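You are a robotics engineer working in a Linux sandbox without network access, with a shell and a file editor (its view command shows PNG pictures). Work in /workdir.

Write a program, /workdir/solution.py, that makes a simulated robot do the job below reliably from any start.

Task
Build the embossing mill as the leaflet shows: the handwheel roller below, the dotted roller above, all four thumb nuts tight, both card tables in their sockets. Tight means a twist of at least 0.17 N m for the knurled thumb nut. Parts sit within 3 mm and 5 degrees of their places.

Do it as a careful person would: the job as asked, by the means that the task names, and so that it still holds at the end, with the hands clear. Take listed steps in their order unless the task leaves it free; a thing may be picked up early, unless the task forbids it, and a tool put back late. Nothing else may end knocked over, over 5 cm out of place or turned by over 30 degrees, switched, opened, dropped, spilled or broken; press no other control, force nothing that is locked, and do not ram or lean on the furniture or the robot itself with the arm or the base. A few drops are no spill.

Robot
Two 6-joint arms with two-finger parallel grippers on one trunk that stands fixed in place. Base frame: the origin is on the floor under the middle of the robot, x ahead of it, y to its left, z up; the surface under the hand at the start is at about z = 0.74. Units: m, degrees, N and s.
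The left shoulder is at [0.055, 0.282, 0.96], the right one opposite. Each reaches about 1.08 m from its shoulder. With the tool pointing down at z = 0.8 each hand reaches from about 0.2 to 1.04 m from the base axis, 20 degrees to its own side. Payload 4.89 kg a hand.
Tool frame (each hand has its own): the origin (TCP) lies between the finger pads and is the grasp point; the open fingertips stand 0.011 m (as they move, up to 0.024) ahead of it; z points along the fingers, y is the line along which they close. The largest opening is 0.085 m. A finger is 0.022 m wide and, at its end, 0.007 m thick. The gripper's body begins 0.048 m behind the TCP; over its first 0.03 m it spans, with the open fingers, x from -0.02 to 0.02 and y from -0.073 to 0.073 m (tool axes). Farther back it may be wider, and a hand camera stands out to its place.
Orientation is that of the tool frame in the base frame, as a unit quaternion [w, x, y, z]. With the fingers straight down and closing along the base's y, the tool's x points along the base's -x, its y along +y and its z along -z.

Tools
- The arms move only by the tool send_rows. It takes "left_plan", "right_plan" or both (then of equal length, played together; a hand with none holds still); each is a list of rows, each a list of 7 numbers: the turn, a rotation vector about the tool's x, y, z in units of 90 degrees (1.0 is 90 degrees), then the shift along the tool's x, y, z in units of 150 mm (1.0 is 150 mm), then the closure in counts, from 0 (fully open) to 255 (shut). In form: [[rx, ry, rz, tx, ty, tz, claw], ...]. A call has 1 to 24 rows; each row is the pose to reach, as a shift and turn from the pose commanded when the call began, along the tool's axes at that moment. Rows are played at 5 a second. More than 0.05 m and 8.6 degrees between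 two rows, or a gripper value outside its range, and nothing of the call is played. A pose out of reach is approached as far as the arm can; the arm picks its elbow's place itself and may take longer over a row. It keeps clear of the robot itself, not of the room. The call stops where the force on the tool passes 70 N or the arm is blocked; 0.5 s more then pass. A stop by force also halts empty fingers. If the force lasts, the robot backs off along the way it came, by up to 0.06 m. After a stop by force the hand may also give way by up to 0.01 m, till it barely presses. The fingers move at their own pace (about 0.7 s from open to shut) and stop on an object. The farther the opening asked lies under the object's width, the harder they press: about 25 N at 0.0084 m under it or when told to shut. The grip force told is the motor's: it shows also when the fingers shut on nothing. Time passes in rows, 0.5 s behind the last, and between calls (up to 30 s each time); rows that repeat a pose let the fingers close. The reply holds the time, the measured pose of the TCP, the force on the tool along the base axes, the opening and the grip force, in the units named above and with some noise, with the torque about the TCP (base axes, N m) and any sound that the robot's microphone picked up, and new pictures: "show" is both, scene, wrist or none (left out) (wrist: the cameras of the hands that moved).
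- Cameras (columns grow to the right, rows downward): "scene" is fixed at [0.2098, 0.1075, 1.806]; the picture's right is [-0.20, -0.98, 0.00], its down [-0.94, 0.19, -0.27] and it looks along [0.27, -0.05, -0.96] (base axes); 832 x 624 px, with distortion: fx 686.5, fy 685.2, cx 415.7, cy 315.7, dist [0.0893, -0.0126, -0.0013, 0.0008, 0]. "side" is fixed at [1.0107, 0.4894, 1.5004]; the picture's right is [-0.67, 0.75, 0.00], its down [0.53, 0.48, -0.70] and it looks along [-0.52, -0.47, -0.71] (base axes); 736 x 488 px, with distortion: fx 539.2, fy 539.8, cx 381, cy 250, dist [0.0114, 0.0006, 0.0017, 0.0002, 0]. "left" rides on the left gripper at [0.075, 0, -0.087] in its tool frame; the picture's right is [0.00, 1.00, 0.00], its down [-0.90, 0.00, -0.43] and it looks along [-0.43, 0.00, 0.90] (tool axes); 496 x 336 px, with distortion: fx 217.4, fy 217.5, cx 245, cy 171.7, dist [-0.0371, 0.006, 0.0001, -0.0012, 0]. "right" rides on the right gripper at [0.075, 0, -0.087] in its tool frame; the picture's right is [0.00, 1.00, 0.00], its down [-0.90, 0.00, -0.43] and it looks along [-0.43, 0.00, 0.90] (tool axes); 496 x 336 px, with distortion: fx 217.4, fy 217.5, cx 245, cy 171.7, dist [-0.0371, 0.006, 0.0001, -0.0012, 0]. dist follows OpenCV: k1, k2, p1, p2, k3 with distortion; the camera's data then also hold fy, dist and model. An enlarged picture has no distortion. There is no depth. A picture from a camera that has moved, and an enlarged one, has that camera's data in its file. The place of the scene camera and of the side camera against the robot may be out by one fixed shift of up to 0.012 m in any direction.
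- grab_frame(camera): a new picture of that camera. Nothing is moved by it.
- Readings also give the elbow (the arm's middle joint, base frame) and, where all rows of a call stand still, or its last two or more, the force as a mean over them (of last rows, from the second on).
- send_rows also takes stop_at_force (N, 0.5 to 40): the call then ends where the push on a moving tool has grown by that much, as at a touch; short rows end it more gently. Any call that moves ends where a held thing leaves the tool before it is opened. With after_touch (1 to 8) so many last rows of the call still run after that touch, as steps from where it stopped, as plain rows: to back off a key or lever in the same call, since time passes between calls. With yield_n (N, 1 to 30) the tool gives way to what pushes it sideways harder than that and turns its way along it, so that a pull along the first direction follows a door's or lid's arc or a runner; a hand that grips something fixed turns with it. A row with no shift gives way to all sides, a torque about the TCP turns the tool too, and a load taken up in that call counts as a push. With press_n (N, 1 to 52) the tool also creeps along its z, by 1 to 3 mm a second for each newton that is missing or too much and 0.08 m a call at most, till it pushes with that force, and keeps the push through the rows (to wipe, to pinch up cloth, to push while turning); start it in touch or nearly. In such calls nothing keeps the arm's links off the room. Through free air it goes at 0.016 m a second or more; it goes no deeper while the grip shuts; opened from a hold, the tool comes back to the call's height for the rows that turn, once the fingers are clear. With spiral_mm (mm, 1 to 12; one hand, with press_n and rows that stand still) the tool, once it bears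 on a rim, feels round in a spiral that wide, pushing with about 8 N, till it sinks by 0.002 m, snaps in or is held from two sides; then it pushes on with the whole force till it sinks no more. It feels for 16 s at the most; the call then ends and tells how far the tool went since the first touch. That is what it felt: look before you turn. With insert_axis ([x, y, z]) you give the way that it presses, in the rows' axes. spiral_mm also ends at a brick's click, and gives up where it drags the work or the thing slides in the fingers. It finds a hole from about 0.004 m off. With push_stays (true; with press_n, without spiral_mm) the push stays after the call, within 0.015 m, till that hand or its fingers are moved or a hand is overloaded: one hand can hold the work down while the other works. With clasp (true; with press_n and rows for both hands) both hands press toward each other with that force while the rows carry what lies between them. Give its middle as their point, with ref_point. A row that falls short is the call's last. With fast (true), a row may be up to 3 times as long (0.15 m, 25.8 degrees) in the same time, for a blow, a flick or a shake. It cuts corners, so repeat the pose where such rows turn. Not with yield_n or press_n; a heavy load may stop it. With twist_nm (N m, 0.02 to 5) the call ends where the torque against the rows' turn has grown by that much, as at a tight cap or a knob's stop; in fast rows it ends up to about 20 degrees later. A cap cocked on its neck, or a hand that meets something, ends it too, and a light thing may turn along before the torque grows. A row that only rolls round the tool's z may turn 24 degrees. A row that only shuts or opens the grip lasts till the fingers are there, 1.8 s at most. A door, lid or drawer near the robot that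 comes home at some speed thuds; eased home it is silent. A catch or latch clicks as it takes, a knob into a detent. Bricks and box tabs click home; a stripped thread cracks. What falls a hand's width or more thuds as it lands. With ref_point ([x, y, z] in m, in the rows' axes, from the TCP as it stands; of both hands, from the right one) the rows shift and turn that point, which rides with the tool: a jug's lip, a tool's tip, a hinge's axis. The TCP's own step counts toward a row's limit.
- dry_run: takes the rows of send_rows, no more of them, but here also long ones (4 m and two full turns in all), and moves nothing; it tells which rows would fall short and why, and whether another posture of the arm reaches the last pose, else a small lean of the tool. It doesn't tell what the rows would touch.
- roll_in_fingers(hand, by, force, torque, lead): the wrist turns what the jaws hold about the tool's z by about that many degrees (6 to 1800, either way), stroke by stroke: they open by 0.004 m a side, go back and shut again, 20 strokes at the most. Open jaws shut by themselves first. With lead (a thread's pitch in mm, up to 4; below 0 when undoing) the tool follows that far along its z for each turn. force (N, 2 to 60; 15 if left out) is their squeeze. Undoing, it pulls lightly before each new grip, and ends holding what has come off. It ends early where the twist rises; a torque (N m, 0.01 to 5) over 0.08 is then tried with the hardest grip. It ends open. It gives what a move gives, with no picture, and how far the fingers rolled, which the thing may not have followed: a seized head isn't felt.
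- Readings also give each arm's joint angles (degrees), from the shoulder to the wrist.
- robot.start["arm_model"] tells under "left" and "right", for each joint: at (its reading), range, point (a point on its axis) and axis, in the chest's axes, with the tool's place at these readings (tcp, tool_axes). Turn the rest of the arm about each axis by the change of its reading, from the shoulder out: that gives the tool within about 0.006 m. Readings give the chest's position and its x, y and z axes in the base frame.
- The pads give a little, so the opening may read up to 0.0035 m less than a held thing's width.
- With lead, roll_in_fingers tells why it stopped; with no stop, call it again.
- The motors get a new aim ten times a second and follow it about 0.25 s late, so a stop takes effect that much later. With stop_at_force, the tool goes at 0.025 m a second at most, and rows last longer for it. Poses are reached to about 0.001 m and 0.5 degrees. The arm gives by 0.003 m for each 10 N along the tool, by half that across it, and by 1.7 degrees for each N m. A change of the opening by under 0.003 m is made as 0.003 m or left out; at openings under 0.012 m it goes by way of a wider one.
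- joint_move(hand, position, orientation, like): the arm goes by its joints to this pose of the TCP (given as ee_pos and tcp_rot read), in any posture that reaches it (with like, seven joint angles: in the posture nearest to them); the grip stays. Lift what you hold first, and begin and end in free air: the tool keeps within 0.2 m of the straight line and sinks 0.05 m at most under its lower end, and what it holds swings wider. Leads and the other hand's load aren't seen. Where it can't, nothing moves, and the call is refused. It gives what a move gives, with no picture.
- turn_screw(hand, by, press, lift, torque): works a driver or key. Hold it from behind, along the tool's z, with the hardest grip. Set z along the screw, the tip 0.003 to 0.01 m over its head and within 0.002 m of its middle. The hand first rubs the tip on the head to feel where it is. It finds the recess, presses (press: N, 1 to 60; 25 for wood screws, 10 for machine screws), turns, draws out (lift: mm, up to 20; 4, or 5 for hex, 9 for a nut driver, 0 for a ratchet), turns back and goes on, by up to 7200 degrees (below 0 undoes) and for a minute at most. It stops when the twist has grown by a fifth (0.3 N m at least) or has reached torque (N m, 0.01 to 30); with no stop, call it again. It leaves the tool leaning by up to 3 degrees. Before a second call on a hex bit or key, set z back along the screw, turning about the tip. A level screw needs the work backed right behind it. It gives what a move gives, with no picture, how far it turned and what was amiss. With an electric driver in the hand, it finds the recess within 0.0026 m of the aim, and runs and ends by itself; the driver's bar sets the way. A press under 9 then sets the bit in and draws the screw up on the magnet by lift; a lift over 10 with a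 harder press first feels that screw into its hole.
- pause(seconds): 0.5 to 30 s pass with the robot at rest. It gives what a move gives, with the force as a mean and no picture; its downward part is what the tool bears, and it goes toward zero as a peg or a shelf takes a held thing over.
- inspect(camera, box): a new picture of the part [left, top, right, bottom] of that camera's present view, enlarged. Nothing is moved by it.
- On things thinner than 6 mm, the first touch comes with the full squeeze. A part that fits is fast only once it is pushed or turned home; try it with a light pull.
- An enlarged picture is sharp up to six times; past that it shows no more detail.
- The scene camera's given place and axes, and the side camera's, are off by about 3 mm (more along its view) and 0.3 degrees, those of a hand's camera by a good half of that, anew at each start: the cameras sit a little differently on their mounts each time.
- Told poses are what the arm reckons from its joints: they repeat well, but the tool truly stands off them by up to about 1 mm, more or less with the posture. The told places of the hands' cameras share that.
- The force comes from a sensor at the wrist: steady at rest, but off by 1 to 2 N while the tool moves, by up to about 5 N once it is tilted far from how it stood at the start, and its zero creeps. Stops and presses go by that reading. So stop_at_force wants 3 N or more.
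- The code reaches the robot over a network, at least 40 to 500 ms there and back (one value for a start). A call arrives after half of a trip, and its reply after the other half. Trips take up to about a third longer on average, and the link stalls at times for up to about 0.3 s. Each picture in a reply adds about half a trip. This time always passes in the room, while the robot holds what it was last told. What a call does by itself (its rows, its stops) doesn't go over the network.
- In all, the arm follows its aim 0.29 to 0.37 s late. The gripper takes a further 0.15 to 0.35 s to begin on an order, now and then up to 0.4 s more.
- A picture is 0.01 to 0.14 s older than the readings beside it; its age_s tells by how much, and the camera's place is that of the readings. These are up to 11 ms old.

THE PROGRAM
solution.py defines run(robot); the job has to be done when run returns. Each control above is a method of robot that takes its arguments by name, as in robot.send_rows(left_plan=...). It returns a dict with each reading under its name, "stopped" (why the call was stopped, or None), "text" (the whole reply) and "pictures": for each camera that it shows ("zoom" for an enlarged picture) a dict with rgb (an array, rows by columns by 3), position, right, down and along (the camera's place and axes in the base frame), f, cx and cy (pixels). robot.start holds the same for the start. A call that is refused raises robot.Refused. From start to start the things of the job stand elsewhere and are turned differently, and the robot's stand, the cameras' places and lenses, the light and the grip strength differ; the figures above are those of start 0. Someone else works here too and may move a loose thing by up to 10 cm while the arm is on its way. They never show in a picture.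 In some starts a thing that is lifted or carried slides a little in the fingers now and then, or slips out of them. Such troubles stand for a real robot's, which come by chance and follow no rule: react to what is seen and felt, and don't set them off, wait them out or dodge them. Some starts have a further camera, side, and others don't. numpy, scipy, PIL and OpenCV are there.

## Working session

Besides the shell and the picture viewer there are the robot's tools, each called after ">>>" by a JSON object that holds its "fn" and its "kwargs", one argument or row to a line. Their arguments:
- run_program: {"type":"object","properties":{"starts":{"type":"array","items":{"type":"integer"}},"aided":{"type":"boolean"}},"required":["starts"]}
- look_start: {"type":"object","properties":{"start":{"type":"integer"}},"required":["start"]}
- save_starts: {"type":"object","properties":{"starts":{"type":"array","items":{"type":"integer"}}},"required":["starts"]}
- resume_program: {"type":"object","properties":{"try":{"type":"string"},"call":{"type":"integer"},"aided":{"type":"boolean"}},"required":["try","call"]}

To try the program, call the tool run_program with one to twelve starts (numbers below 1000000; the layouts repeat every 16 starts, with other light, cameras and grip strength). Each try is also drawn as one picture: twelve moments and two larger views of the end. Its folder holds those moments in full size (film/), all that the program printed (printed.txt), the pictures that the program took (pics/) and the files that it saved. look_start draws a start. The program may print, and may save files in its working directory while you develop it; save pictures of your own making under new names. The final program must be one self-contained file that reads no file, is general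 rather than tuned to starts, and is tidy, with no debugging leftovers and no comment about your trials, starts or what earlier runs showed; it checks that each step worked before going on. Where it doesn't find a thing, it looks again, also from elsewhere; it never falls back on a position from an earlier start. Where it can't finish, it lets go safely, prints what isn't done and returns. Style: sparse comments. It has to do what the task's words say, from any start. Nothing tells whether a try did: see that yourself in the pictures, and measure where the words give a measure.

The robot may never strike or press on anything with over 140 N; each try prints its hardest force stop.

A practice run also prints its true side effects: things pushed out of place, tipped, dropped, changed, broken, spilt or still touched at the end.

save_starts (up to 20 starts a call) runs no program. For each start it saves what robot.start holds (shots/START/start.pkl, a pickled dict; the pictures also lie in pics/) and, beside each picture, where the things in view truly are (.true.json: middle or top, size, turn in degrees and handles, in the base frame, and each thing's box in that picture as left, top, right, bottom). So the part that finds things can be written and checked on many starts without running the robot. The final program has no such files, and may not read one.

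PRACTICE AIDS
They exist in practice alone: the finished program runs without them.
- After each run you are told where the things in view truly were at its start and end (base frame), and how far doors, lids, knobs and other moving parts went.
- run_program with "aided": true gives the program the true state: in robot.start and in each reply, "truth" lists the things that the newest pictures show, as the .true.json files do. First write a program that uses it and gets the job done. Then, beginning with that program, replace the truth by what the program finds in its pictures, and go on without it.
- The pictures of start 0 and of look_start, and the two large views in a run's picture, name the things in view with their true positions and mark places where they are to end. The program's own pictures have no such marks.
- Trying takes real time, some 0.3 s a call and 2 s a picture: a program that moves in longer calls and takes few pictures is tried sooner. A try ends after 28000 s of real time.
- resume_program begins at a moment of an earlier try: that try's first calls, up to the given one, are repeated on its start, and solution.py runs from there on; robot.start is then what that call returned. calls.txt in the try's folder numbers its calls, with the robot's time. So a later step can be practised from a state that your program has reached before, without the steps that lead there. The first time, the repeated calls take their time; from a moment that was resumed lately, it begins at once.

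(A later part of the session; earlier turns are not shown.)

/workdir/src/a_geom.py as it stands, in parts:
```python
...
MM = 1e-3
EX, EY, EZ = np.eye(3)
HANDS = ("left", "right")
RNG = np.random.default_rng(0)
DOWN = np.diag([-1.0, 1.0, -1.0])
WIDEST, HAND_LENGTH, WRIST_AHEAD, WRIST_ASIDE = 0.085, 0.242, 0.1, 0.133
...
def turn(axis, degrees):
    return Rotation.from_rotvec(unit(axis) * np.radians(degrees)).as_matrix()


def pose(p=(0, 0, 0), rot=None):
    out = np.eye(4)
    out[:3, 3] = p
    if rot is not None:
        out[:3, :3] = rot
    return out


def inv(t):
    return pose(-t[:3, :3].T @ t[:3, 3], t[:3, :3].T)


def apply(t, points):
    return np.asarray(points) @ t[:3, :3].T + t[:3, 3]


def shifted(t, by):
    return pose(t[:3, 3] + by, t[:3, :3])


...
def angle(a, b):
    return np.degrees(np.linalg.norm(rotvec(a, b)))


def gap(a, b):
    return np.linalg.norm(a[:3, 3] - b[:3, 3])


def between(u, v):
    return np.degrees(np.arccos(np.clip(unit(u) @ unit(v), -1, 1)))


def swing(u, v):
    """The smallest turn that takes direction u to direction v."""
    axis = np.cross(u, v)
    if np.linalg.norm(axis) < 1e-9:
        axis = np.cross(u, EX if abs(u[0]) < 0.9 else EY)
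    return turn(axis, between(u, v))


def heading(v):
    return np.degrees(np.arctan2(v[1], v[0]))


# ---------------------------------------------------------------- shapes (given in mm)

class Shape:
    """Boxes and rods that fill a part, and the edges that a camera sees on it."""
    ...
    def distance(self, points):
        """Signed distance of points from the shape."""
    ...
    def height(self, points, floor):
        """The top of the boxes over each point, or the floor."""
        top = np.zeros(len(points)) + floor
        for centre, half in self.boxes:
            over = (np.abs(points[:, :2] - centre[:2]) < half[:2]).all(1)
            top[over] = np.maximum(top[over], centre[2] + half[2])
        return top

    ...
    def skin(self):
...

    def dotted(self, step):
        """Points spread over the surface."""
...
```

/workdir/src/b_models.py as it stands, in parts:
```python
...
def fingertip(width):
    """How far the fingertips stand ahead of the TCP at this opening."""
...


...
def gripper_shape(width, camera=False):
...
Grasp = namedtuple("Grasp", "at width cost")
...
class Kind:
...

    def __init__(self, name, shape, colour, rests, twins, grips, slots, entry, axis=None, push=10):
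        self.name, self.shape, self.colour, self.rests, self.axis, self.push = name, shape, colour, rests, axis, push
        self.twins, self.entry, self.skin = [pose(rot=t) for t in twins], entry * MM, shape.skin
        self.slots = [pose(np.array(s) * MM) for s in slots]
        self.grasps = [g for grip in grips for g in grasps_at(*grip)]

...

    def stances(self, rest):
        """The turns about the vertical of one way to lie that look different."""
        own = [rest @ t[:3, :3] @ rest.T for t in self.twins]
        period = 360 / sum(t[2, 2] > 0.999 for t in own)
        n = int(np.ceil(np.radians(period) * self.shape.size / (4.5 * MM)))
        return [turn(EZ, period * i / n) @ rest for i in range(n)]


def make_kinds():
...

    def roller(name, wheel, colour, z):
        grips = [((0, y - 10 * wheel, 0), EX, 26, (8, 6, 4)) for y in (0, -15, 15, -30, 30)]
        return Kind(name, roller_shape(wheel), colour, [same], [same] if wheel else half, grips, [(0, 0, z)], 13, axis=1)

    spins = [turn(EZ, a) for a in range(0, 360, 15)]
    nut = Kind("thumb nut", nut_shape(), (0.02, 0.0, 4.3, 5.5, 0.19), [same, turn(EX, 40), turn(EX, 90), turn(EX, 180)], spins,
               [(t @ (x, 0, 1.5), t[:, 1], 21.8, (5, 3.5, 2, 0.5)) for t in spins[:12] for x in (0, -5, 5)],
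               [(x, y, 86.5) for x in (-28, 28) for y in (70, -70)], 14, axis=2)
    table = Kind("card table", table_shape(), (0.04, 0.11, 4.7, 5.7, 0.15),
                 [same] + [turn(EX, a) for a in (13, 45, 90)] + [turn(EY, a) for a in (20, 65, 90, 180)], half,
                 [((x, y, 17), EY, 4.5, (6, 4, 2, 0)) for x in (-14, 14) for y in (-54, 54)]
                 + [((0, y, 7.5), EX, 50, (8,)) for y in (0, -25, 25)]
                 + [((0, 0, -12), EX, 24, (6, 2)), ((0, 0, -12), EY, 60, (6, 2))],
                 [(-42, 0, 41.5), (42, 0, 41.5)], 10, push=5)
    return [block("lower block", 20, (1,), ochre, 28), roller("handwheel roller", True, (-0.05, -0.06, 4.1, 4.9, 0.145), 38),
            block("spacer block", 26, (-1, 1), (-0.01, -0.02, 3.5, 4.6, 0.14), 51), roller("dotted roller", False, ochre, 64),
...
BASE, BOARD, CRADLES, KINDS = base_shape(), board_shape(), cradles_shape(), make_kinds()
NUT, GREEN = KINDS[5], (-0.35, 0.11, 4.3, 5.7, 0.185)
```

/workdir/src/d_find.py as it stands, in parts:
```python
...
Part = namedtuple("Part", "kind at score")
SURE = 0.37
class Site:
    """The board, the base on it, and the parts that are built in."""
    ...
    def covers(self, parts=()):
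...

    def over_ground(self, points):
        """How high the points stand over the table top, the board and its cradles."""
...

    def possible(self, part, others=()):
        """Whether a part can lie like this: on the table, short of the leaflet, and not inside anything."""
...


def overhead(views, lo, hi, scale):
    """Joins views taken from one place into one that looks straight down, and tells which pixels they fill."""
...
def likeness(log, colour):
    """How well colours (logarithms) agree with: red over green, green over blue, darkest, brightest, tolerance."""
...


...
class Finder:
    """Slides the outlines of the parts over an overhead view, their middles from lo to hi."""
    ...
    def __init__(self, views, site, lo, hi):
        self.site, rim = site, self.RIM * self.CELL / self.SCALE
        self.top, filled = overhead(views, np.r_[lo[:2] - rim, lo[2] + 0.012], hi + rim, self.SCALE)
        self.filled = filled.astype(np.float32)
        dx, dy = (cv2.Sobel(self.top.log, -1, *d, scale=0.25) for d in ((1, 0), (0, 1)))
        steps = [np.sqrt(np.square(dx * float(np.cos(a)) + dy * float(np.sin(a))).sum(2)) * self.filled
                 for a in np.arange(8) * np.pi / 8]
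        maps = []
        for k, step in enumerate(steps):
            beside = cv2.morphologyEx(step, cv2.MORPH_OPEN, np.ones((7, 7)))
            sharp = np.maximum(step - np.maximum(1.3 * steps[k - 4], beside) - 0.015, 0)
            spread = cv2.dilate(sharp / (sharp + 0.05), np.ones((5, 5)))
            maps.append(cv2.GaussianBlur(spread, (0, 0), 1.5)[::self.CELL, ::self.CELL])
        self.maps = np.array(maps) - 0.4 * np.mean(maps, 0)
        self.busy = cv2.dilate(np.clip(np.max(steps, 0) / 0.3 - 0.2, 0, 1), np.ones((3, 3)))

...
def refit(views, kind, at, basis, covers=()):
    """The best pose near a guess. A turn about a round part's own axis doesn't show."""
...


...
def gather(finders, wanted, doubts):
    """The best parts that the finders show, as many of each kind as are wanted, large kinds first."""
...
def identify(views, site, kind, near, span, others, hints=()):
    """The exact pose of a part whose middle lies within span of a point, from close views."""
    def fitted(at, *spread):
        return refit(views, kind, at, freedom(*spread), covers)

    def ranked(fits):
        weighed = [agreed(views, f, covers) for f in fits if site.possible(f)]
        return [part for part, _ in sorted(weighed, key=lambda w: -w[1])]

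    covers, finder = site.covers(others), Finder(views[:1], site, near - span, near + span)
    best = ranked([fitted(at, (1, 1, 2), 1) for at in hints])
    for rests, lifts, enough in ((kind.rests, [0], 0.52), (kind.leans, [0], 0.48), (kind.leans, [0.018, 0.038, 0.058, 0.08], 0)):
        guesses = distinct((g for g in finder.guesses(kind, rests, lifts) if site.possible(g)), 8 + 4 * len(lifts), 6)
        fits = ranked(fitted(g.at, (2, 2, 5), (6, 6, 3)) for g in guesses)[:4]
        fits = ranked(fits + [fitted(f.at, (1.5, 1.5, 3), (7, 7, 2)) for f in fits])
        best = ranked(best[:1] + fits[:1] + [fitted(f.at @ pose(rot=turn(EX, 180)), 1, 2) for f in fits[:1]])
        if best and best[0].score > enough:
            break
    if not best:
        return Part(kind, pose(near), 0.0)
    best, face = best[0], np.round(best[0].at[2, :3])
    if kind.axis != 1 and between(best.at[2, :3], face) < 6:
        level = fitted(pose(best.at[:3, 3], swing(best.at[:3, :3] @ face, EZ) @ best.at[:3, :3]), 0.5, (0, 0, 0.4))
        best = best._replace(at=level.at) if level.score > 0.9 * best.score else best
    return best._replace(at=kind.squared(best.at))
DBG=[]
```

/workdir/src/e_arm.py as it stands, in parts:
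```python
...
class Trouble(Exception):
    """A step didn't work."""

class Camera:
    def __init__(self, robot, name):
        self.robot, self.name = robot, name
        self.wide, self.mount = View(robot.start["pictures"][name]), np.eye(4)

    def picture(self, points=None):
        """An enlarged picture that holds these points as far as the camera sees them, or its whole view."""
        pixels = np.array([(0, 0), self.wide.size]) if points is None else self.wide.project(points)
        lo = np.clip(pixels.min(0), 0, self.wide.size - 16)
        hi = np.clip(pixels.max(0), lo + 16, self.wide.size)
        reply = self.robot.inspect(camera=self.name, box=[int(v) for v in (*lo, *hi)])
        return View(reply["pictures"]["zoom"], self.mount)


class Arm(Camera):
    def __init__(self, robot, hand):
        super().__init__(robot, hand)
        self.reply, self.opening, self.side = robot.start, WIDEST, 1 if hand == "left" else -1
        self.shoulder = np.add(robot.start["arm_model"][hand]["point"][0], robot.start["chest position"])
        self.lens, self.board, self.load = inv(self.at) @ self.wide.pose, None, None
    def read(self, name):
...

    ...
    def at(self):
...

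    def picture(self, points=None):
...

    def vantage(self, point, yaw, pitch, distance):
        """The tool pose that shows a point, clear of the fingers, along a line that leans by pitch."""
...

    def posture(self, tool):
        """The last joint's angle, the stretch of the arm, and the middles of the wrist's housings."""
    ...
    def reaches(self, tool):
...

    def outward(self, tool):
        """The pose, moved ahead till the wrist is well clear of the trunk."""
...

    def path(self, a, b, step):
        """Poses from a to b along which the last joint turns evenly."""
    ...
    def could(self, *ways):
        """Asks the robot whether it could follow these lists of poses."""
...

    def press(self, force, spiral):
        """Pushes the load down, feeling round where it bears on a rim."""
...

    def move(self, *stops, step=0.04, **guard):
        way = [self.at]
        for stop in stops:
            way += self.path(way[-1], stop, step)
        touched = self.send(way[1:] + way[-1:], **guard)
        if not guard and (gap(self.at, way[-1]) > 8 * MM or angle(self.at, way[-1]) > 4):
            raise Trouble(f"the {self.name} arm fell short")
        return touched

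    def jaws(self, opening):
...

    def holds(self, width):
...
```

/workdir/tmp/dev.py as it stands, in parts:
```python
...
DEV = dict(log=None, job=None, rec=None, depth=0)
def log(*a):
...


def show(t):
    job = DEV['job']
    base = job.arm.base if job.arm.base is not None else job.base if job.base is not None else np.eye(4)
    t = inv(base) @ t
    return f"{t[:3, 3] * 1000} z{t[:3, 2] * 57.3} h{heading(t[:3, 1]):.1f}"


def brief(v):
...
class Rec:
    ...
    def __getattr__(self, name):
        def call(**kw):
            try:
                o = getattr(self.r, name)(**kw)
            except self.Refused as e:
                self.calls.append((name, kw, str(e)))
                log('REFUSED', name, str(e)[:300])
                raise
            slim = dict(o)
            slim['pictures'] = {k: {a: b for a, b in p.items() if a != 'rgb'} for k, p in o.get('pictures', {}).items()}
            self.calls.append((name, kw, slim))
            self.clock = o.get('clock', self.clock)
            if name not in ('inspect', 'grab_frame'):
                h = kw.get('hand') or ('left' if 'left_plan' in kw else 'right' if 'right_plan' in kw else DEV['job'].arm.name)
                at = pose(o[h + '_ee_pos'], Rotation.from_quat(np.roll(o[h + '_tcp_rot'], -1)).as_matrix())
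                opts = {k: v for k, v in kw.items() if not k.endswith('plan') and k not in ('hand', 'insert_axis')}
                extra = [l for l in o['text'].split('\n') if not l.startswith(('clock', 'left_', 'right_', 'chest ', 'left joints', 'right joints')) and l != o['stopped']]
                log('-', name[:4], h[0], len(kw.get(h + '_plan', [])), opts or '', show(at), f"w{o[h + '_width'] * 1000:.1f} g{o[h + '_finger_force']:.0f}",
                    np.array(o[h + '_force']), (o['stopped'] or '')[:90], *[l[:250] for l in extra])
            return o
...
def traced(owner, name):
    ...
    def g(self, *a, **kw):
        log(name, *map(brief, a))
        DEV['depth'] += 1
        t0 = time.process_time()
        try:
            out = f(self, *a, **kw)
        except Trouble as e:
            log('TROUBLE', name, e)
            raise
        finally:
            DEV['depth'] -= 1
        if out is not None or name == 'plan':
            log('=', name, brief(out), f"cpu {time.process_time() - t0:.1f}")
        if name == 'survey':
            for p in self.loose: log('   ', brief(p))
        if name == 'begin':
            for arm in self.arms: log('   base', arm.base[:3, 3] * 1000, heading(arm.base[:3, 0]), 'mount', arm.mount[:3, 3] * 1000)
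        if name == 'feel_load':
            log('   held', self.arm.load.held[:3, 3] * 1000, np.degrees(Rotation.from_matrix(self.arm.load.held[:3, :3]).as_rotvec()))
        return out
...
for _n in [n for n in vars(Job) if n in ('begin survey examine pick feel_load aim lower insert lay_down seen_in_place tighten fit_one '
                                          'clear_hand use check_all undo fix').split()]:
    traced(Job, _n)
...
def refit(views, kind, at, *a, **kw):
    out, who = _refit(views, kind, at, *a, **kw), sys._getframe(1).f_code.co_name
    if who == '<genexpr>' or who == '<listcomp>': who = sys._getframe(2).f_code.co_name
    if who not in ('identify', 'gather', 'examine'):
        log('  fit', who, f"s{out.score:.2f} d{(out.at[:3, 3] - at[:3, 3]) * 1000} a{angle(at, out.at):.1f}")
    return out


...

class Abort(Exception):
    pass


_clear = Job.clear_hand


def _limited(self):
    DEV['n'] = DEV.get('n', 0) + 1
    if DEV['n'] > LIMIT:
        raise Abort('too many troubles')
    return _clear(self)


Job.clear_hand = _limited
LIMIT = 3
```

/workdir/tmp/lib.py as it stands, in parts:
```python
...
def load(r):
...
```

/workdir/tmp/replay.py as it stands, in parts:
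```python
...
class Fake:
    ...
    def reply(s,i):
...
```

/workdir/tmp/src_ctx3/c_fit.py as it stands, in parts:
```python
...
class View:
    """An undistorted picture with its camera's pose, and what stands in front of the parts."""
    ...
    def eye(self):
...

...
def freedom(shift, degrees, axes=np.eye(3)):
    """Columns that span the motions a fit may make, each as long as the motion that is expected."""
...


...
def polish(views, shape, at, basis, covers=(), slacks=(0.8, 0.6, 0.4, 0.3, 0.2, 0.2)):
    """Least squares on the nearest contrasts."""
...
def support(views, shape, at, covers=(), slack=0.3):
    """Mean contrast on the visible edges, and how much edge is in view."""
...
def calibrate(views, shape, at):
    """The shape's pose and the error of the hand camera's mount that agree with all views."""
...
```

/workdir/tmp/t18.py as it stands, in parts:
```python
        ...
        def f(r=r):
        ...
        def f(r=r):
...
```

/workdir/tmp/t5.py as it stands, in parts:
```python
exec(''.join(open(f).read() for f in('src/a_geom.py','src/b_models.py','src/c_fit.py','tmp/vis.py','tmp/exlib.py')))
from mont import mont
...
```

```bash
cd /workdir && python3 - <<'EOF'
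s=open('src/e_arm.py').read()
s=s.replace("if not guard and (gap(","if not touched and (gap(")
open('src/e_arm.py','w').write(s)
EOF
cat > src/f_plan.py <<'EOF'


# ---------------------------------------------------------------- choosing grasps and ways

Load = namedtuple("Load", "kind held width")
Plan = namedtuple("Plan", "cost grasp opening goal")
BOARD_RIM = BOARD.skin[BOARD.distance(BOARD.skin * (1.01, 1.005, 1)) > MM / 4]


@functools.lru_cache(64)
def gripper_corners(width):
    return gripper_shape(width, True).dotted(0.025)


def tilt(tool):
    return np.degrees(np.arccos(np.clip(-tool[..., 2, 2], -1, 1)))


def release(width):
    return min(width + 9 * MM, WIDEST)


class Room:
    """What an arm must keep clear of. Room to things that are known exactly counts double."""

    def __init__(self, arm, site, loose):
        self.arm, self.site = arm, site
        self.exact = np.vstack([apply(site.board, BOARD_RIM)] + [apply(at, shape.skin) for shape, at in site.solids])
        self.rough = np.vstack([np.zeros((0, 3))] + [apply(p.at, p.kind.skin) for p in loose])
        self.ceiling = self.rough[:, 2].max(initial=self.exact[:, 2].max()) + 0.014

    def walls(self, points):
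        """Distance from the wall on the right and from where the leaflet may stand."""
        x, y, z = apply(inv(self.site.board), points).T
        return np.minimum(y + 0.655, np.max([0.135 + 0.48 * z - 0.88 * x, np.abs(y) - 0.27, z - 0.26], axis=0))

    def around(self, shape, at, reach):
        """Room between a posed shape and the things on the table."""
        room = np.inf
        for points, worth in ((self.exact, 2), (self.rough, 1)):
            near = points[np.square(points - at[:3, 3]).sum(1) < reach ** 2]
            room = min(room, worth * shape.distance(apply(inv(at), near)).min(initial=np.inf))
        return room

    def clearance(self, tool, width):
        corners = apply(tool, gripper_corners(width))
        room = min(2 * self.site.over_ground(corners).min(), self.walls(corners).min() / 5)
        if room < MM:
            return room
        return min(room, self.around(gripper_shape(width, True), tool, 0.1 + tilt(tool) * 0.002))

    def admits(self, tool):
        """Whether the arm reaches the pose with its wrist clear of everything."""
        wrist = self.arm.posture(tool)[2]
        return (self.arm.reaches(tool) and self.walls(wrist).min() > 0.08
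                and self.site.over_ground(wrist[1:]).min() > 0.125 and cdist(wrist, self.exact[::4]).min() > 0.07)

    def raised(self, tool, load):
        """The pose, lifted till the gripper and its load pass over everything."""
        points = gripper_corners(load.width if load else self.arm.opening)
        if load:
            points = np.vstack([points, apply(load.held, load.kind.skin)])
        return shifted(tool, EZ * max(self.ceiling - apply(tool, points)[:, 2].min(), 0))

    def route(self, start, target, load):
        """The way up from start, and across to the target or to a safe height over it."""
        first, last = self.raised(start, load), self.raised(target, load)
        across = self.arm.path(first, last, 0.04)[:-1]
        return [first] + [self.raised(self.arm.outward(t), load) for t in across] + [last]

    def passable(self, tools, load=None):
        """Whether the arm could go from pose to pose, with the load from the first one on."""
        starts, loads = [self.arm.at] + tools, [self.arm.load] + [load] * len(tools)
        return self.arm.could(*[self.route(a, b, carried) + [b] for a, b, carried in zip(starts, tools, loads)])

    def penalty(self, tool, width, opening):
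        """What it costs to close or open the jaws at this pose, and to come and go along the fingers."""
        if not (self.admits(tool) and self.arm.reaches(shifted(tool, EZ * 0.11))):
            return np.inf
        room = np.inf
        for back, w in [(0, width), (0, opening)] + [(0.015, opening), (0.035, opening)] * int(tilt(tool) > 5):
            room = min(room, self.clearance(tool @ pose((0, 0, -back)), w))
            if room < MM:
                return np.inf
        return 40 * max(1 - room / (7 * MM), 0) ** 2 + 100 * gap(tool, self.arm.outward(tool))

    def plan(self, kind, start, goals, grasps, chance=0.0):
        """The best grasp to take a part from start (None: it is held) to one of the goals (cost, pose)."""
        @functools.lru_cache(None)
        def picking(i):
            grasp = grasps[i]
            if start is None:
                return 0.0, None
            own = apply(inv(grasp.at), kind.skin)
            openings = [(min(grasp.width + more * MM, WIDEST), cost) for more, cost in ((16, 0), (9, 2))]
            if min(gripper_shape(w, True).distance(own).min() for w in (grasp.width + 3 * MM, openings[0][0])) < MM:
                return np.inf, None
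            return min((cost + self.penalty(start @ grasp.at, grasp.width, w), w) for w, cost in openings)

        def effort(tools, weight):
            yaw = np.degrees(np.arctan2(tools[..., 1, 0] + tools[..., 0, 1], tools[..., 1, 1] - tools[..., 0, 0]))
            return np.where(tilt(tools) < 61, weight * tilt(tools) ** 2 + 0.02 * np.abs(yaw), np.inf)

        poses = np.array([g.at for g in grasps])
        costs = np.array([g.cost for g in grasps]) + chance * RNG.random(len(grasps))
        if start is not None:
            costs += effort(start @ poses, 0.005)
        costs = np.array([costs + cost + effort(goal @ poses, 0.008) for cost, goal in goals])
        plans, checked = [Plan(np.inf, None, None, None)], 0
        for j, i in zip(*np.unravel_index(np.argsort(costs, axis=None), costs.shape)):
            bound = plans[min(len(plans), 8) - 1].cost
            if costs[j, i] >= min(bound, plans[0].cost + 15) or checked > (300 if len(plans) > 1 else 1500):
                break
            cost, opening = picking(i)
            if costs[j, i] + cost < bound:
                grasp, goal, checked = grasps[i], goals[j][1], checked + 1
                cost += costs[j, i] + self.penalty(goal @ grasp.at, grasp.width, release(grasp.width))
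                if cost < bound:
                    plans = sorted(plans + [Plan(cost, grasp, opening, goal)], key=lambda p: p.cost)
        for plan in plans[:-1]:
            tools = [at @ plan.grasp.at for at in (start, plan.goal) if at is not None]
            if self.passable(tools, Load(kind, inv(plan.grasp.at), plan.grasp.width)):
                return plan
        return None

    def spots(self, kind):
        """Free places on the board where a part can be laid down, as goals. Upright is cheapest."""
        rests = [(0, np.eye(3))] + [(0, t[:3, :3]) for t in kind.twins if t[2, 2] < 0][:1]
        rests += [(80, turn(EY if kind is TABLE else EX, a)) for a in (-90, 90) if kind.axis != 1]
        grid = np.mgrid[-0.16:0.041:0.02, -0.3:0.301:0.02, 0:1].reshape(3, -1).T
        bias = 0.03 * grid[:, 1] * self.arm.side
        grid, things = apply(self.site.board, grid), np.vstack([self.exact[::3], self.rough[::3]])
        free, goals = cdist(grid[:, :2], things[:, :2]).min(1) + bias, []
        for _ in range(5):
            spot = grid[free.argmax()]
            free[np.linalg.norm(grid - spot, axis=1) < 0.07] = -1
            for (cost, rest), yaw in itertools.product(rests, range(0, 360, 30)):
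                rot = turn(EZ, yaw) @ rest
                goal = pose(spot + EZ * (2 * MM - (kind.skin @ rot[2]).min()), rot)
                room = self.around(kind.shape, shifted(goal, EZ * MM), 0.15)
                if room > 6 * MM:
                    goals.append((cost + 0.1 / room, goal))
        return goals
EOF
sed -i 's/^NUT, GREEN = KINDS\[5\], /NUT, TABLE, GREEN = KINDS[5], KINDS[6], /' src/b_models.py; tail -2 src/b_models.py; cat tmp/t12.py
```

```text
BASE, BOARD, CRADLES, KINDS = base_shape(), board_shape(), cradles_shape(), make_kinds()
NUT, TABLE, GREEN = KINDS[5], KINDS[6], (-0.35, 0.11, 4.3, 5.7, 0.185)
exec(open('tmp/lib.py').read())
exec(open('src/g_job.py').read())
class R: pass
for r in RUNS[int(sys.argv[1]):int(sys.argv[2])]:
    P=pickle.load(open(r+'/poses.pkl','rb')); robot=R(); robot.start=pickle.load(open('shots/%d/start.pkl'%(int(r[-2:])%16),'rb'))
    job=Job(robot); job.base=P['base']['left']
    for a in job.arms: a.base=P['base'][a.name]
    job.loose=[Part(KINDS[k],at,1) for k,at,h in P['parts']]
    print(r[-2:],int(r[-2:])%16)
    for kind in KINDS:
        for _ in range(len(kind.slots)+4):
            parts=[p for p in job.loose if p.kind is kind]
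            if not parts: break
            part=parts[0]; y=apply(inv(job.base),part.at[:3,3])[1]
            done=False
            for arm in sorted(job.arms,key=lambda a:-a.side*y):
                job.arm=arm; t0=time.time()
                room,rise=job.room(part),EZ*NUT_RISE*(kind is NUT)
                slots = sorted(job.free_slots(kind), key=lambda s: -s[1, 3] * arm.side)[:2]
                goals = [(3.0 * (s[1, 3] * arm.side < 0), shifted(arm.base @ s @ t, rise)) for s in slots for t in kind.twins]
                plan=room.plan(kind,part.at,goals,kind.grasps); how='direct'
                if not(plan and plan.cost<70):
                    how='LAY(%s)'%(plan and round(plan.cost)); plan=room.plan(kind, part.at, room.spots(kind, job.rests(kind)), kind.grasps)
                if not plan:
                    print('  ',kind.name,arm.name,'NO PLAN',how,round(time.time()-t0,1)); continue
                g=plan.grasp; a,b=part.at@g.at,plan.goal@g.at
                if how!='direct' or plan.cost>float(sys.argv[3]) or time.time()-t0>5:
                  print('  ',kind.name[:9].ljust(9),arm.name[0],how,'cost %.0f'%plan.cost,'ptilt %.0f'%between(part.at[:3,2],EZ),'tilts %.0f %.0f'%(tilt(a),tilt(b)),'w %.0f/%.0f'%(g.width*1000,plan.opening*1000),'at',(g.at[:3,3]*1000).round(),'clr %.1f %.1f'%(room.clearance(a,plan.opening)*1000,room.clearance(b,release(g.width))*1000),'roll %.0f %.0f'%(arm.posture(a)[0],arm.posture(b)[0]),'t %.1f'%(time.time()-t0))
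                job.loose=[p for p in job.loose if p is not part]
                if how=='direct': job.built.append((kind,min(slots, key=lambda s: gap(arm.base @ s, plan.goal))))
                else: job.loose.insert(0,Part(kind,shifted(plan.goal,-2*MM*EZ),1))
                done=True; break
            if not done:
                job.loose=[p for p in job.loose if p is not part]; job.built.append((kind,job.free_slots(kind)[0]))
```

```bash
cd /workdir && python3 - <<'EOF'
s=open('src/a_geom.py').read()
s=s.replace('''def heading(v):
    return np.degrees(np.arctan2(v[1], v[0]))
''','''def heading(v):
    return np.degrees(np.arctan2(v[1], v[0]))


def box(middle, half):
    return middle + np.array(list(itertools.product((-1, 1), repeat=3))) * half
''')
open('src/a_geom.py','w').write(s)

s=open('src/b_models.py').read()
s=s.replace('''slots, entry, axis=None, push=10):
        self.name, self.shape, self.colour, self.rests, self.axis, self.push = name, shape, colour, rests, axis, push
        self.twins, self.entry, self.skin = [pose(rot=t) for t in twins], entry * MM, shape.skin
''','''slots, entry, axis=None, push=10, rise=0):
        self.name, self.shape, self.skin, self.colour, self.rests = name, shape, shape.skin, colour, rests
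        self.axis, self.push, self.entry, self.rise = axis, push, entry * MM, rise * MM
        self.twins = [pose(rot=t) for t in twins]
''')
s=s.replace("14, axis=2)","8, axis=2, rise=6)")
s=s.replace('''    def stances(self, rest):''','''    def sits(self, at, place, rise=0.0):
        """Whether a part at this pose is on a place, or up to so much above it."""
        turns = [angle(at, place @ t) if self.axis is None else between(at[:3, self.axis], (place @ t)[:3, self.axis])
                 for t in self.twins]
        return min(turns) < 4 and gap(at, shifted(place, EZ * np.clip(at[2, 3] - place[2, 3], 0, rise))) < 2.7 * MM

    def stances(self, rest):''')
open('src/b_models.py','w').write(s)

s=open('src/d_find.py').read()
s=s.replace("np.r_[lo[:2] - rim, lo[2] + 0.012], hi + rim","lo - (rim, rim, 0), hi + rim")
s=s.replace('''    covers, finder = site.covers(others), Finder(views[:1], site, near - span, near + span)
''','''    covers = site.covers(others)
    finder = Finder([v for v in views if gap(v.pose, views[0].pose) < 5 * MM], site, near - span, near + span)
''')
open('src/d_find.py','w').write(s)

s=open('src/e_arm.py').read()
s=s.replace('''        return View(reply["pictures"]["zoom"], self.mount)
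''','''        return View(reply["pictures"]["zoom"], self.mount)

    def tiles(self, middle, half, counts=(1, 1)):
        """Enlarged pictures that together hold a box: so many along x and along y."""
        each = np.divide(half, (*counts, 1))
        return [self.picture(box(middle + each * (2 * i + 1 - counts[0], 2 * j + 1 - counts[1], 0), each + (0.012, 0.012, 0)))
                for i in range(counts[0]) for j in range(counts[1])]
''')
s=s.replace('''class Camera:''','''class Short(Trouble):
    """An arm didn't get where it was sent."""


class Camera:''')
s=s.replace('raise Trouble(f"the {self.name} arm fell short")','raise Short(f"the {self.name} arm fell short")')
open('src/e_arm.py','w').write(s)
EOF
cat > src/g_job.py <<'EOF'


# ---------------------------------------------------------------- the job

TABLE_TOP, NUT_TORQUE = 0.74, 0.25


def spot_base(camera):
    """The pose of the green base as this camera sees it, or None."""
    lo, hi = np.array([0.1, -0.6, TABLE_TOP + 0.027]), np.array([1.1, 0.6, 0])
    top, filled = overhead([camera.picture()], lo, hi, 1000)
    green = cv2.morphologyEx(np.uint8(filled & (likeness(top.log, GREEN) > 0.5)), cv2.MORPH_OPEN, np.ones((5, 5)))
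    blobs = cv2.findContours(green, cv2.RETR_EXTERNAL, cv2.CHAIN_APPROX_SIMPLE)[0]
    for blob in sorted(blobs, key=cv2.contourArea, reverse=True)[:2]:
        (u, v), (w, h), spin = cv2.minAreaRect(blob)
        yaw = (90 - spin + 90 * (w > h)) % 180 - 90
        at = pose((lo[0] + u * MM, hi[1] - v * MM, TABLE_TOP + 9 * MM), turn(EZ, yaw))
        views, basis = [camera.picture(box(at[:3, 3] + 0.04 * EZ, (0.1, 0.1, 0.05)))], freedom((5, 5, 0), (0, 0, 2))
        at = polish(views, BASE, search(views, BASE, at, basis), basis)
        if support(views, BASE, at, slack=0.6)[0] > 0.35 and min(w, h) > 100:
            return at
    return None


class Job:
    def __init__(self, robot):
        self.robot, self.scene = robot, Camera(robot, "scene")
        self.arms = [Arm(robot, hand) for hand in HANDS]
        self.arm, self.drift, self.astray = self.arms[0], np.eye(4), False
        self.loose, self.doubts, self.built, self.cleared = [], [], [], []

    @property
    def site(self):
        return Site(self.arm.board, self.drift, self.built)

    def free_slots(self, kind):
        return [slot for slot in kind.slots if not any(slot is taken for _, taken in self.built)]

    # -------- moving about

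    def room(self, but=None):
        return Room(self.arm, self.site, [p for p in self.loose if p is not but])

    def travel(self, target):
        """Goes up, and across to the target or to a safe height over it."""
        arm = self.arm
        first, *rest = self.room().route(arm.at, target, arm.load)
        try:
            if gap(arm.at, first) > 5 * MM:
                arm.move(first, step=0.03)
        except Short:
            arm.move(shifted(arm.outward(first), 0.02 * EX), step=0.02)
        arm.move(*rest)

    def park(self):
        """Takes the hand out of the scene camera's way."""
        x, z = (0.76, 0.36) if self.scene.wide.eye[0] < 0.5 else (0.42, 0.48)
        aside = pose((x, self.arm.board[1, 3] + (0.52 if self.arm.side > 0 else -0.38), TABLE_TOP + z), DOWN)
        if gap(self.arm.at, aside) > 0.02:
            self.travel(aside)

    def use(self, arm):
        if arm is not self.arm:
            self.park()
            self.arm = arm

    def look(self, point, half, pitches=(-5, 30), distance=0.25, counts=(1, 1), yaws=(0, 45, -45, 90, -90, 135, -135)):
        """Pictures of a box from as many sides as there are pitches; none where the arm can't get there."""
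        arm, room, views = self.arm, self.room(), []
        for more, yaw in itertools.product((0, 0.05), yaws):
            tools = [arm.vantage(point, yaw * arm.side, pitch, distance + more) for pitch in pitches]
            if all(room.admits(t) and room.clearance(t, WIDEST) > 5 * MM for t in tools) and room.passable(tools):
                arm.opening = WIDEST
                for tool in tools:
                    self.travel(tool)
                    views += arm.tiles(point, half, counts)
                break
        return views

    # -------- finding things

    def find_base(self):
        for lift in (0, 0.1, 0.1):
            for arm in self.arms if lift else ():
                arm.move(shifted(arm.at, (0.05, 0, lift)))
            for camera in [self.scene] + self.arms:
                seen = spot_base(camera)
                if seen is not None:
                    return seen, camera
        raise Trouble("the base isn't to be seen")

    def begin(self):
        """Finds the base, and measures by it how each camera truly sits."""
        seen, camera = self.find_base()
        for arm in self.arms:
            arm.board = seen
        for arm in self.arms[::-1]:
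            self.use(arm)
            middle, views = arm.board[:3, 3] + 0.04 * EZ, []
            for yaw, pitch in ((-85, 0), (-85, 40), (0, 45), (85, 40), (85, 0)):
                views += self.look(middle, (0.058, 0.083, 0.04), [pitch], yaws=(yaw, 0.7 * yaw, 0.4 * yaw))
            if len(views) < 3:
                raise Trouble("the base is out of reach")
            arm.board, arm.mount = calibrate(views, BASE, search(views, BASE, seen, freedom((7, 7, 2), (0, 0, 1))))
            if support(views, BASE, arm.board, slack=0.5)[0] < 0.3:
                raise Trouble("the base doesn't look as it should")
        self.park()
        seen = seen if camera is self.scene else spot_base(self.scene)
        if seen is not None:
            told = self.scene.wide.told
            self.scene.mount = inv(told) @ shifted(told, self.arm.board[:3, 3] - seen[:3, 3])

    def note_base(self, base):
        moved = inv(self.arm.board) @ base
        self.drift = pose(moved[:3, 3] * (1, 1, 0), turn(EZ, heading(moved[:3, 0])))

    def lacks(self, kind):
        return sum(p.kind is kind and p.score > SURE for p in self.loose) < len(self.free_slots(kind))

    def survey(self, thorough=False):
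        """Finds the loose parts with the scene camera, and with the hands' cameras where that won't do."""
        def collect():
            finders = [Finder(views, self.site, point - half, point + half) for views, point, half in sights]
            self.loose = gather(finders, {k: len(self.free_slots(k)) for k in KINDS if self.free_slots(k)}, self.doubts)

        self.park()
        middle = self.arm.board[:3, 3] + (-0.045, 0, 0.012)
        sights = [(self.scene.tiles(middle, (0.255, 0.52, 0), (2, 4)), middle, np.array([0.23, 0.49, 0]))]
        collect()
        if thorough or any(map(self.lacks, KINDS)):
            for arm in sorted(self.arms, key=lambda a: a is not self.arm):
                self.use(arm)
                for y, width in ((0.1, 0.13), (0.35, 0.2)):
                    point, half = middle + y * arm.side * EY, np.array([0.23, width, 0])
                    views = self.look(point, half + (0.03, 0.03, 0), [0], 0.38, (2, 2))
                    sights += [(views, point, half)] if views else []
            collect()

    def search_mill(self, kind):
        """Looks for a part that has come to lie on the mill itself."""
        middle = self.site.base[:3, 3] + 0.04 * EZ
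        views = self.look(middle, (0.09, 0.125, 0.04), distance=0.27, counts=(1, 2))
        if views:
            hints = [self.site.base @ shifted(s, EZ * up) for s in self.free_slots(kind) for up in (0, kind.rise)]
            others = [p for p in self.loose if p.score > SURE]
            part = identify(views, self.site, kind, middle, np.array([0.075, 0.105, 0]), others, hints)
            if part.score > 0.48:
                self.loose = [p for p in self.loose if self.site.possible(p, [part])] + [part._replace(score=1.0)]

    def search(self, kind, troubles):
        """Finds everything anew, looking the harder the more often that was needed."""
        self.park()
        seen = spot_base(self.scene)
        if seen is not None and (gap(seen, self.site.base) > 3 * MM or angle(seen, self.site.base) > 2):
            self.note_base(seen)
        self.survey(thorough=troubles % 3 == 2)
        if self.astray or self.lacks(kind):
            self.search_mill(kind)
        self.astray = False
        tables = [p for p in self.loose if p.kind is TABLE and p.score > SURE and all(gap(p.at, c) > 0.02 for c in self.cleared)]
        if kind is NUT and troubles > 1 and tables and not any(p.kind is NUT and p.score > SURE for p in self.loose):
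            self.move_aside(min(tables, key=lambda p: min((gap(p.at, d.at) for d in self.doubts), default=0)))
            self.doubts = []
            self.survey()

    def examine(self, rough):
        """Looks at a part from close by. Gives its exact pose, and corrects those of its neighbours."""
        kind, point, site = rough.kind, rough.at[:3, 3], self.site
        half = max(1.25 * kind.shape.size + 0.008, 0.04)
        views = self.look(point, (half, half, 0))
        if not views:
            return None
        others = [p for p in self.loose if p is not rough]
        part = identify(views, site, kind, point, np.array([0.03, 0.03, 0]), [p for p in others if p.score > SURE], [rough.at])
        self.doubts.append(rough._replace(score=0.2 if part.score < 0.4 else 0.02))
        if part.score < 0.4:
            raise Trouble(f"the {kind.name} isn't where it seemed to be")
        self.loose, covers = [part], site.covers([part])
        for other in others:
            if support(views, other.kind.shape, other.at, covers)[1] > 60:
                fit = refit(views, other.kind, other.at, freedom((2, 2, 3), (4, 4, 2)), covers)
                other = other._replace(at=fit.at) if fit.score > 0.45 else other
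            self.loose += [other] if site.possible(other, [part]) else []
        return part

    def sight_base(self, views, covers):
        """The base's pose as these views show it."""
        site = self.site
        basis = freedom((0.5, 0.5, 0.25), (0, 0, 0.1))
        base = polish(views, BASE, site.base, basis, site.covers()[1:] + covers, (1.2, 1, 0.7, 0.5, 0.3, 0.2, 0.2))
        self.note_base(base)
        return base

    # -------- handling

    def pick(self, part, plan):
        arm, kind, width = self.arm, part.kind, plan.grasp.width
        before = part.at @ plan.grasp.at @ pose((0, 0, -0.045))
        self.travel(before)
        arm.opening = plan.opening
        arm.move(before)
        views = [arm.picture(apply(part.at, 1.3 * kind.skin))]
        fit = refit(views, kind, part.at, freedom((0.7, 0.7, 0.1), (0, 0, 0.3)), self.site.covers())
        if fit.score < 0.33 or gap(fit.at, part.at) > 2.5 * MM:
            raise Trouble(f"the {kind.name} has moved")
        tool = fit.at @ plan.grasp.at
        if arm.move(tool, step=0.005, stop_at_force=6) and gap(arm.at, tool) > 2.5 * MM:
            raise Trouble(f"the fingers met something on their way to the {kind.name}")
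        arm.jaws(width - 10 * MM)
        if not arm.holds(width):
            raise Trouble(f"the fingers missed the {kind.name}")
        arm.load, self.astray = Load(kind, inv(arm.at) @ fit.at, width), True
        self.loose = [p for p in self.loose if p is not part]
        if arm.move(shifted(arm.at, EZ * 0.015), step=0.005, stop_at_force=18):
            self.let_go()
            raise Trouble(f"the {kind.name} doesn't come free")

    def feel_load(self):
        """Measures how the part sits in the fingers. Gives the picture."""
        arm, (kind, held, width) = self.arm, self.arm.load
        if not arm.holds(width):
            raise Trouble(f"the {kind.name} has slipped out")
        at, axes = arm.at @ held, arm.at[:3, :3]
        views = [arm.picture(apply(at, 1.1 * kind.skin + 4 * MM * np.sign(kind.skin)))]
        calm = refit(views, kind, at, freedom((0.7, 0.4, 0.25), (0.3, 0.7, 0.3), axes))
        slid = [refit(views, kind, at, freedom((4, 0.4, 4), (1, 6, 0.5), axes)) for _ in range(3)]
        fit = max(slid + [calm], key=lambda f: f.score * (1.2 if f is calm else 1))
        if fit.score < 0.3:
            raise Trouble(f"the {kind.name} doesn't sit in the fingers as it should")
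        arm.load = Load(kind, inv(arm.at) @ fit.at, width)
        return views[0]

    def aim(self, goal):
        """Measures the held part and the base from one place. Gives the tool pose that seats the part."""
        arm, close = self.arm, self.feel_load()
        view = arm.picture(box(apply(self.site.base, goal[:3, 3] * (0.5, 0.5, 0) + 0.04 * EZ), (0.06, 0.07, 0.03)))
        view.pose = close.pose
        return self.sight_base([view], [(arm.load.kind.shape, arm.at @ arm.load.held, MM)]) @ goal @ inv(arm.load.held)

    def lower(self, seat, spiral):
        """Brings the load down till the tool is at this height. Tells whether it got there."""
        arm, kind = self.arm, self.arm.load.kind
        if kind.entry < 0.02:
            arm.move(shifted(arm.at, EZ * (seat - 0.5 * MM - arm.at[2, 3])), step=MM, stop_at_force=4)
        before = np.inf
        while seat + 1.8 * MM < arm.at[2, 3] < before - MM and arm.holds(arm.load.width):
            before = arm.at[2, 3]
            arm.press(kind.push, spiral)
        return arm.at[2, 3] <= seat + 1.8 * MM

    def let_go(self):
        arm = self.arm
        arm.jaws(release(arm.load.width if arm.load else arm.read("width")))
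        arm.load = None
        arm.move(arm.at @ pose((0, 0, -0.035)), step=0.015)

    def insert(self, goal):
        """Sets the held part on its place; goal is its pose on the base."""
        arm, kind = self.arm, self.arm.load.kind
        self.travel(self.site.base @ goal @ inv(arm.load.held))
        for spiral in (3, 4, 5):
            seated, room = self.aim(goal), self.room()
            if room.clearance(seated, arm.load.width) < -3 * MM or not room.admits(seated):
                raise Trouble(f"the {kind.name} has turned in the fingers")
            arm.move(shifted(seated, EZ * (kind.entry + 5 * MM)), step=0.01)
            seated = self.aim(goal)
            arm.move(shifted(seated, EZ * (kind.entry + 3 * MM)))
            if self.lower(seated[2, 3], spiral):
                return self.let_go()
            arm.move(shifted(arm.at, EZ * (seated[2, 3] + kind.entry + 6 * MM - arm.at[2, 3])), step=0.005)
        raise Trouble(f"the {kind.name} doesn't go into its place")

    def lay_down(self, goal, above=0.012):
        arm, (kind, held, _) = self.arm, self.arm.load
        tool = goal @ inv(held)
        self.travel(tool)
        arm.move(shifted(tool, EZ * above), step=0.03)
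        arm.move(shifted(tool, -EZ * above / 2), step=MM, stop_at_force=4)
        self.loose.append(Part(kind, arm.at @ held, 1.0))
        self.let_go()
        self.astray = False

    def clear_hand(self):
        """Lays down what the hand still holds, and opens it."""
        arm = self.arm
        if arm.load and arm.holds(arm.load.width):
            (kind, held, width), room = arm.load, self.room()
            plan = room.plan(kind, None, room.spots(kind), [Grasp(inv(held), width, 0)])
            if plan:
                return self.lay_down(plan.goal, 0.025)
            arm.move(shifted(arm.at, -EZ * 0.12), step=2 * MM, stop_at_force=4)
        if arm.load or arm.read("finger_force") > 5:
            self.let_go()

    def tighten(self, slot):
        """Turns the nut that sits on this stud till it is tight."""
        arm, width, seat = self.arm, NUT.grasps[0].width, self.site.base @ slot
        upright = [swing(arm.at[:3, 2], -EZ) @ arm.at[:3, :3], DOWN]
        above = min((pose(seat[:3, 3] + 0.06 * EZ, rot) for rot in upright), key=lambda t: not arm.reaches(t))
        arm.opening, self.astray = release(width), True
        self.travel(above)
        views = [arm.picture(box(seat[:3, 3], 0.022))]
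        nut = refit(views, NUT, shifted(seat, EZ * NUT.rise), freedom((0.2, 0.2, 2), 0))
        rise = nut.at[2, 3] - seat[2, 3]
        if nut.score < 0.35 or rise > NUT.rise + 4 * MM:
            raise Trouble("the thumb nut doesn't sit on its stud")
        lowest = seat[2, 3] + fingertip(width) - 3 * MM
        arm.move(pose((*seat[:2, 3], lowest + np.clip(rise, 0, NUT.rise)), above[:3, :3]), step=0.005, stop_at_force=6)
        for _ in range(5):
            lead = 1.0 if arm.at[2, 3] > lowest + MM else 0.1
            arm.reply = self.robot.roll_in_fingers(hand=arm.name, by=1200, force=15, torque=NUT_TORQUE, lead=lead)
            if "rose to the torque" in arm.reply["text"]:
                return self.let_go()
        self.let_go()
        raise Trouble("the thumb nut doesn't get tight")

    def seen_in_place(self, kind, slot):
        """Whether the present view, or else a look from two sides, shows the part on its place."""
        place, half = self.site.base @ slot, np.abs(kind.skin).max(0)
        views = [self.arm.picture(box(place[:3, 3], 1.2 * half + 5 * MM))]
        for again in (True, False):
            fit = refit(views, kind, place, freedom((0.5, 0.5, 1), 0.4), self.site.covers())
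            if fit.score > 0.35 and kind.sits(fit.at, place):
                return True
            if again:
                views = self.look(place[:3, 3], np.maximum(half, (0.05, 0.05, 0.01))) or views
                place = self.sight_base(views, [(kind.shape, place, MM)]) @ slot
        return False

    # -------- the steps

    def approach(self, part):
        """Examines a part with each arm that can, the nearer one first."""
        side = part.at[1, 3] - self.arm.board[1, 3] + 0.04 * self.arm.side
        for arm in sorted(self.arms, key=lambda a: -a.side * side):
            self.use(arm)
            found = self.examine(part)
            if found:
                part = found
                yield part

    def set_down_free(self, part, chance=0.0):
        """Takes a part to a free spot, as nearly upright as can be. Tells whether there was a way."""
        plan = self.room(part).plan(part.kind, part.at, self.room().spots(part.kind), part.kind.grasps, chance)
        if plan:
            self.pick(part, plan)
            self.travel(plan.goal @ inv(self.arm.load.held))
            self.feel_load()
            self.lay_down(plan.goal)
            self.cleared.append(plan.goal)
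        return bool(plan)

    def move_aside(self, part):
        if not any(self.set_down_free(p) for p in self.approach(part)):
            raise Trouble(f"the {part.kind.name} is in the way")

    def carry_home(self, part, chance):
        """Takes a part to one of its places, if there is a good way. Gives that place."""
        kind, base, side = part.kind, self.site.base, self.arm.side
        slots = sorted(self.free_slots(kind), key=lambda s: -s[1, 3] * side)
        for slot in slots:
            if kind.sits(part.at, base @ slot, kind.rise):
                self.loose = [p for p in self.loose if p is not part]
                return slot
        goals = [(3.0 * (s[1, 3] * side < 0), base @ shifted(s, EZ * kind.rise) @ t) for s in slots[:2] for t in kind.twins]
        plan = self.room(part).plan(kind, part.at, goals, kind.grasps, chance)
        if not plan or plan.cost > 70:
            return None
        self.pick(part, plan)
        self.insert(inv(base) @ plan.goal)
        return min(slots, key=lambda s: gap(base @ s, plan.goal))

    def fit_one(self, kind, chance):
        """Fits one part of this kind, or brings it or what blocks it to a better place."""
        def liking(p):
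            near = (p.at[1, 3] - self.arm.board[1, 3]) * self.arm.side > -0.04
            return p.score + 0.1 * near * (p.score > SURE + 0.08) + 0.01 * chance * RNG.random()

        part = max((p for p in self.loose if p.kind is kind), key=liking, default=None)
        if part is None:
            raise Trouble(f"no {kind.name} is to be seen")
        for part in self.approach(part):
            slot = self.carry_home(part, chance)
            if slot is not None:
                if kind is NUT:
                    self.tighten(slot)
                self.travel(self.arm.at)
                if not self.seen_in_place(kind, slot):
                    raise Trouble(f"the {kind.name} isn't on its place")
                self.built.append((kind, slot))
                self.astray = False
                return
            if self.set_down_free(part, chance):
                return
        others = [(p.kind.shape.distance(apply(inv(p.at) @ part.at, kind.skin)).min(), p) for p in self.loose if p is not part]
        room, nearest = min(others, key=lambda o: o[0] + 0.002 * chance * RNG.random(), default=(np.inf, None))
        if room > 0.06:
            raise Trouble(f"there is no way to take the {kind.name}")
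        self.move_aside(nearest)

    def fit_all(self, kind):
        troubles, troubled = 0, False
        for _ in range(len(kind.slots) + 16):
            try:
                if troubled:
                    self.clear_hand()
                    self.search(kind, troubles)
                self.fit_one(kind, np.clip(4.0 * (troubles - 1), 0, 12))
                troubled = False
            except (Trouble, self.robot.Refused) as why:
                print(f"{why}; trying again")
                troubles, troubled = troubles + 1, True
            if not self.free_slots(kind):
                return
        raise Trouble(f"the {kind.name} couldn't be fitted")

    def build(self):
        self.begin()
        self.survey()
        for kind in KINDS:
            self.fit_all(kind)

    def retire(self):
        if self.arm.board is not None:
            self.clear_hand()
            self.park()


def run(robot):
    job = Job(robot)
    for step in (job.build, job.retire):
        try:
            step()
        except (Trouble, robot.Refused) as why:
            print(f"stopped: {why}")
    missing = [kind.name for kind in KINDS for _ in job.free_slots(kind)]
    print(f"not done: {', '.join(missing)}" if missing else "all parts are fitted and the nuts are tight")
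EOF
python3 - <<'EOF'
s=open('/workdir/tmp/dev.py').read()
s=s.replace("base = job.arm.base if job.arm.base is not None else job.base if job.base is not None else np.eye(4)","base = job.arm.board if job.arm.board is not None else np.eye(4)")
s=s.replace("log('   base', arm.base[:3, 3] * 1000, heading(arm.base[:3, 0]),","log('   base', arm.board[:3, 3] * 1000, round(heading(arm.board[:3, 0]), 2),")
s=s.replace("'clear_hand use check_all undo fix')","'clear_hand search search_mill move_aside set_down_free')")
s=s.replace("if name not in ('inspect', 'grab_frame'):","if name == 'dry_run':\n                if 'fall short' in o['text']: log('- dry', o['text'][:130])\n            elif name not in ('inspect', 'grab_frame'):")
s=s.replace("        if name == 'feel_load':","        if name == 'aim':\n            log('   drift', self.drift[:2, 3] * 1000, round(heading(self.drift[:3, 0]), 2), DEV.get('sup'))\n        if name == 'feel_load':")
s=s.replace("if who not in ('identify', 'gather', 'examine'):","if who not in ('identify', 'fitted', 'gather', 'examine'):")
a=s.index("class Abort")
s=s[:a]+'''class Abort(Exception):
    pass


_search, _sight, _identify = Job.search, Job.sight_base, identify


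def _limited(self, *a):
    DEV['n'] = DEV.get('n', 0) + 1
    if DEV['n'] > LIMIT:
        raise Abort('too many troubles')
    return _search(self, *a)


def _sighted(self, views, covers):
    base = _sight(self, views, covers)
    DEV['sup'] = np.round(support(views, BASE, base, self.site.covers()[1:] + covers), 2).tolist()
    return base


def identify(*a):
    out = _identify(*a)
    log('  identified', brief(out))
    return out


Job.search, Job.sight_base = _limited, _sighted
LIMIT = 9
'''
open('/workdir/tmp/dev.py','w').write(s)
EOF
./mk.sh dev
```

```text
1679 solution.py
```

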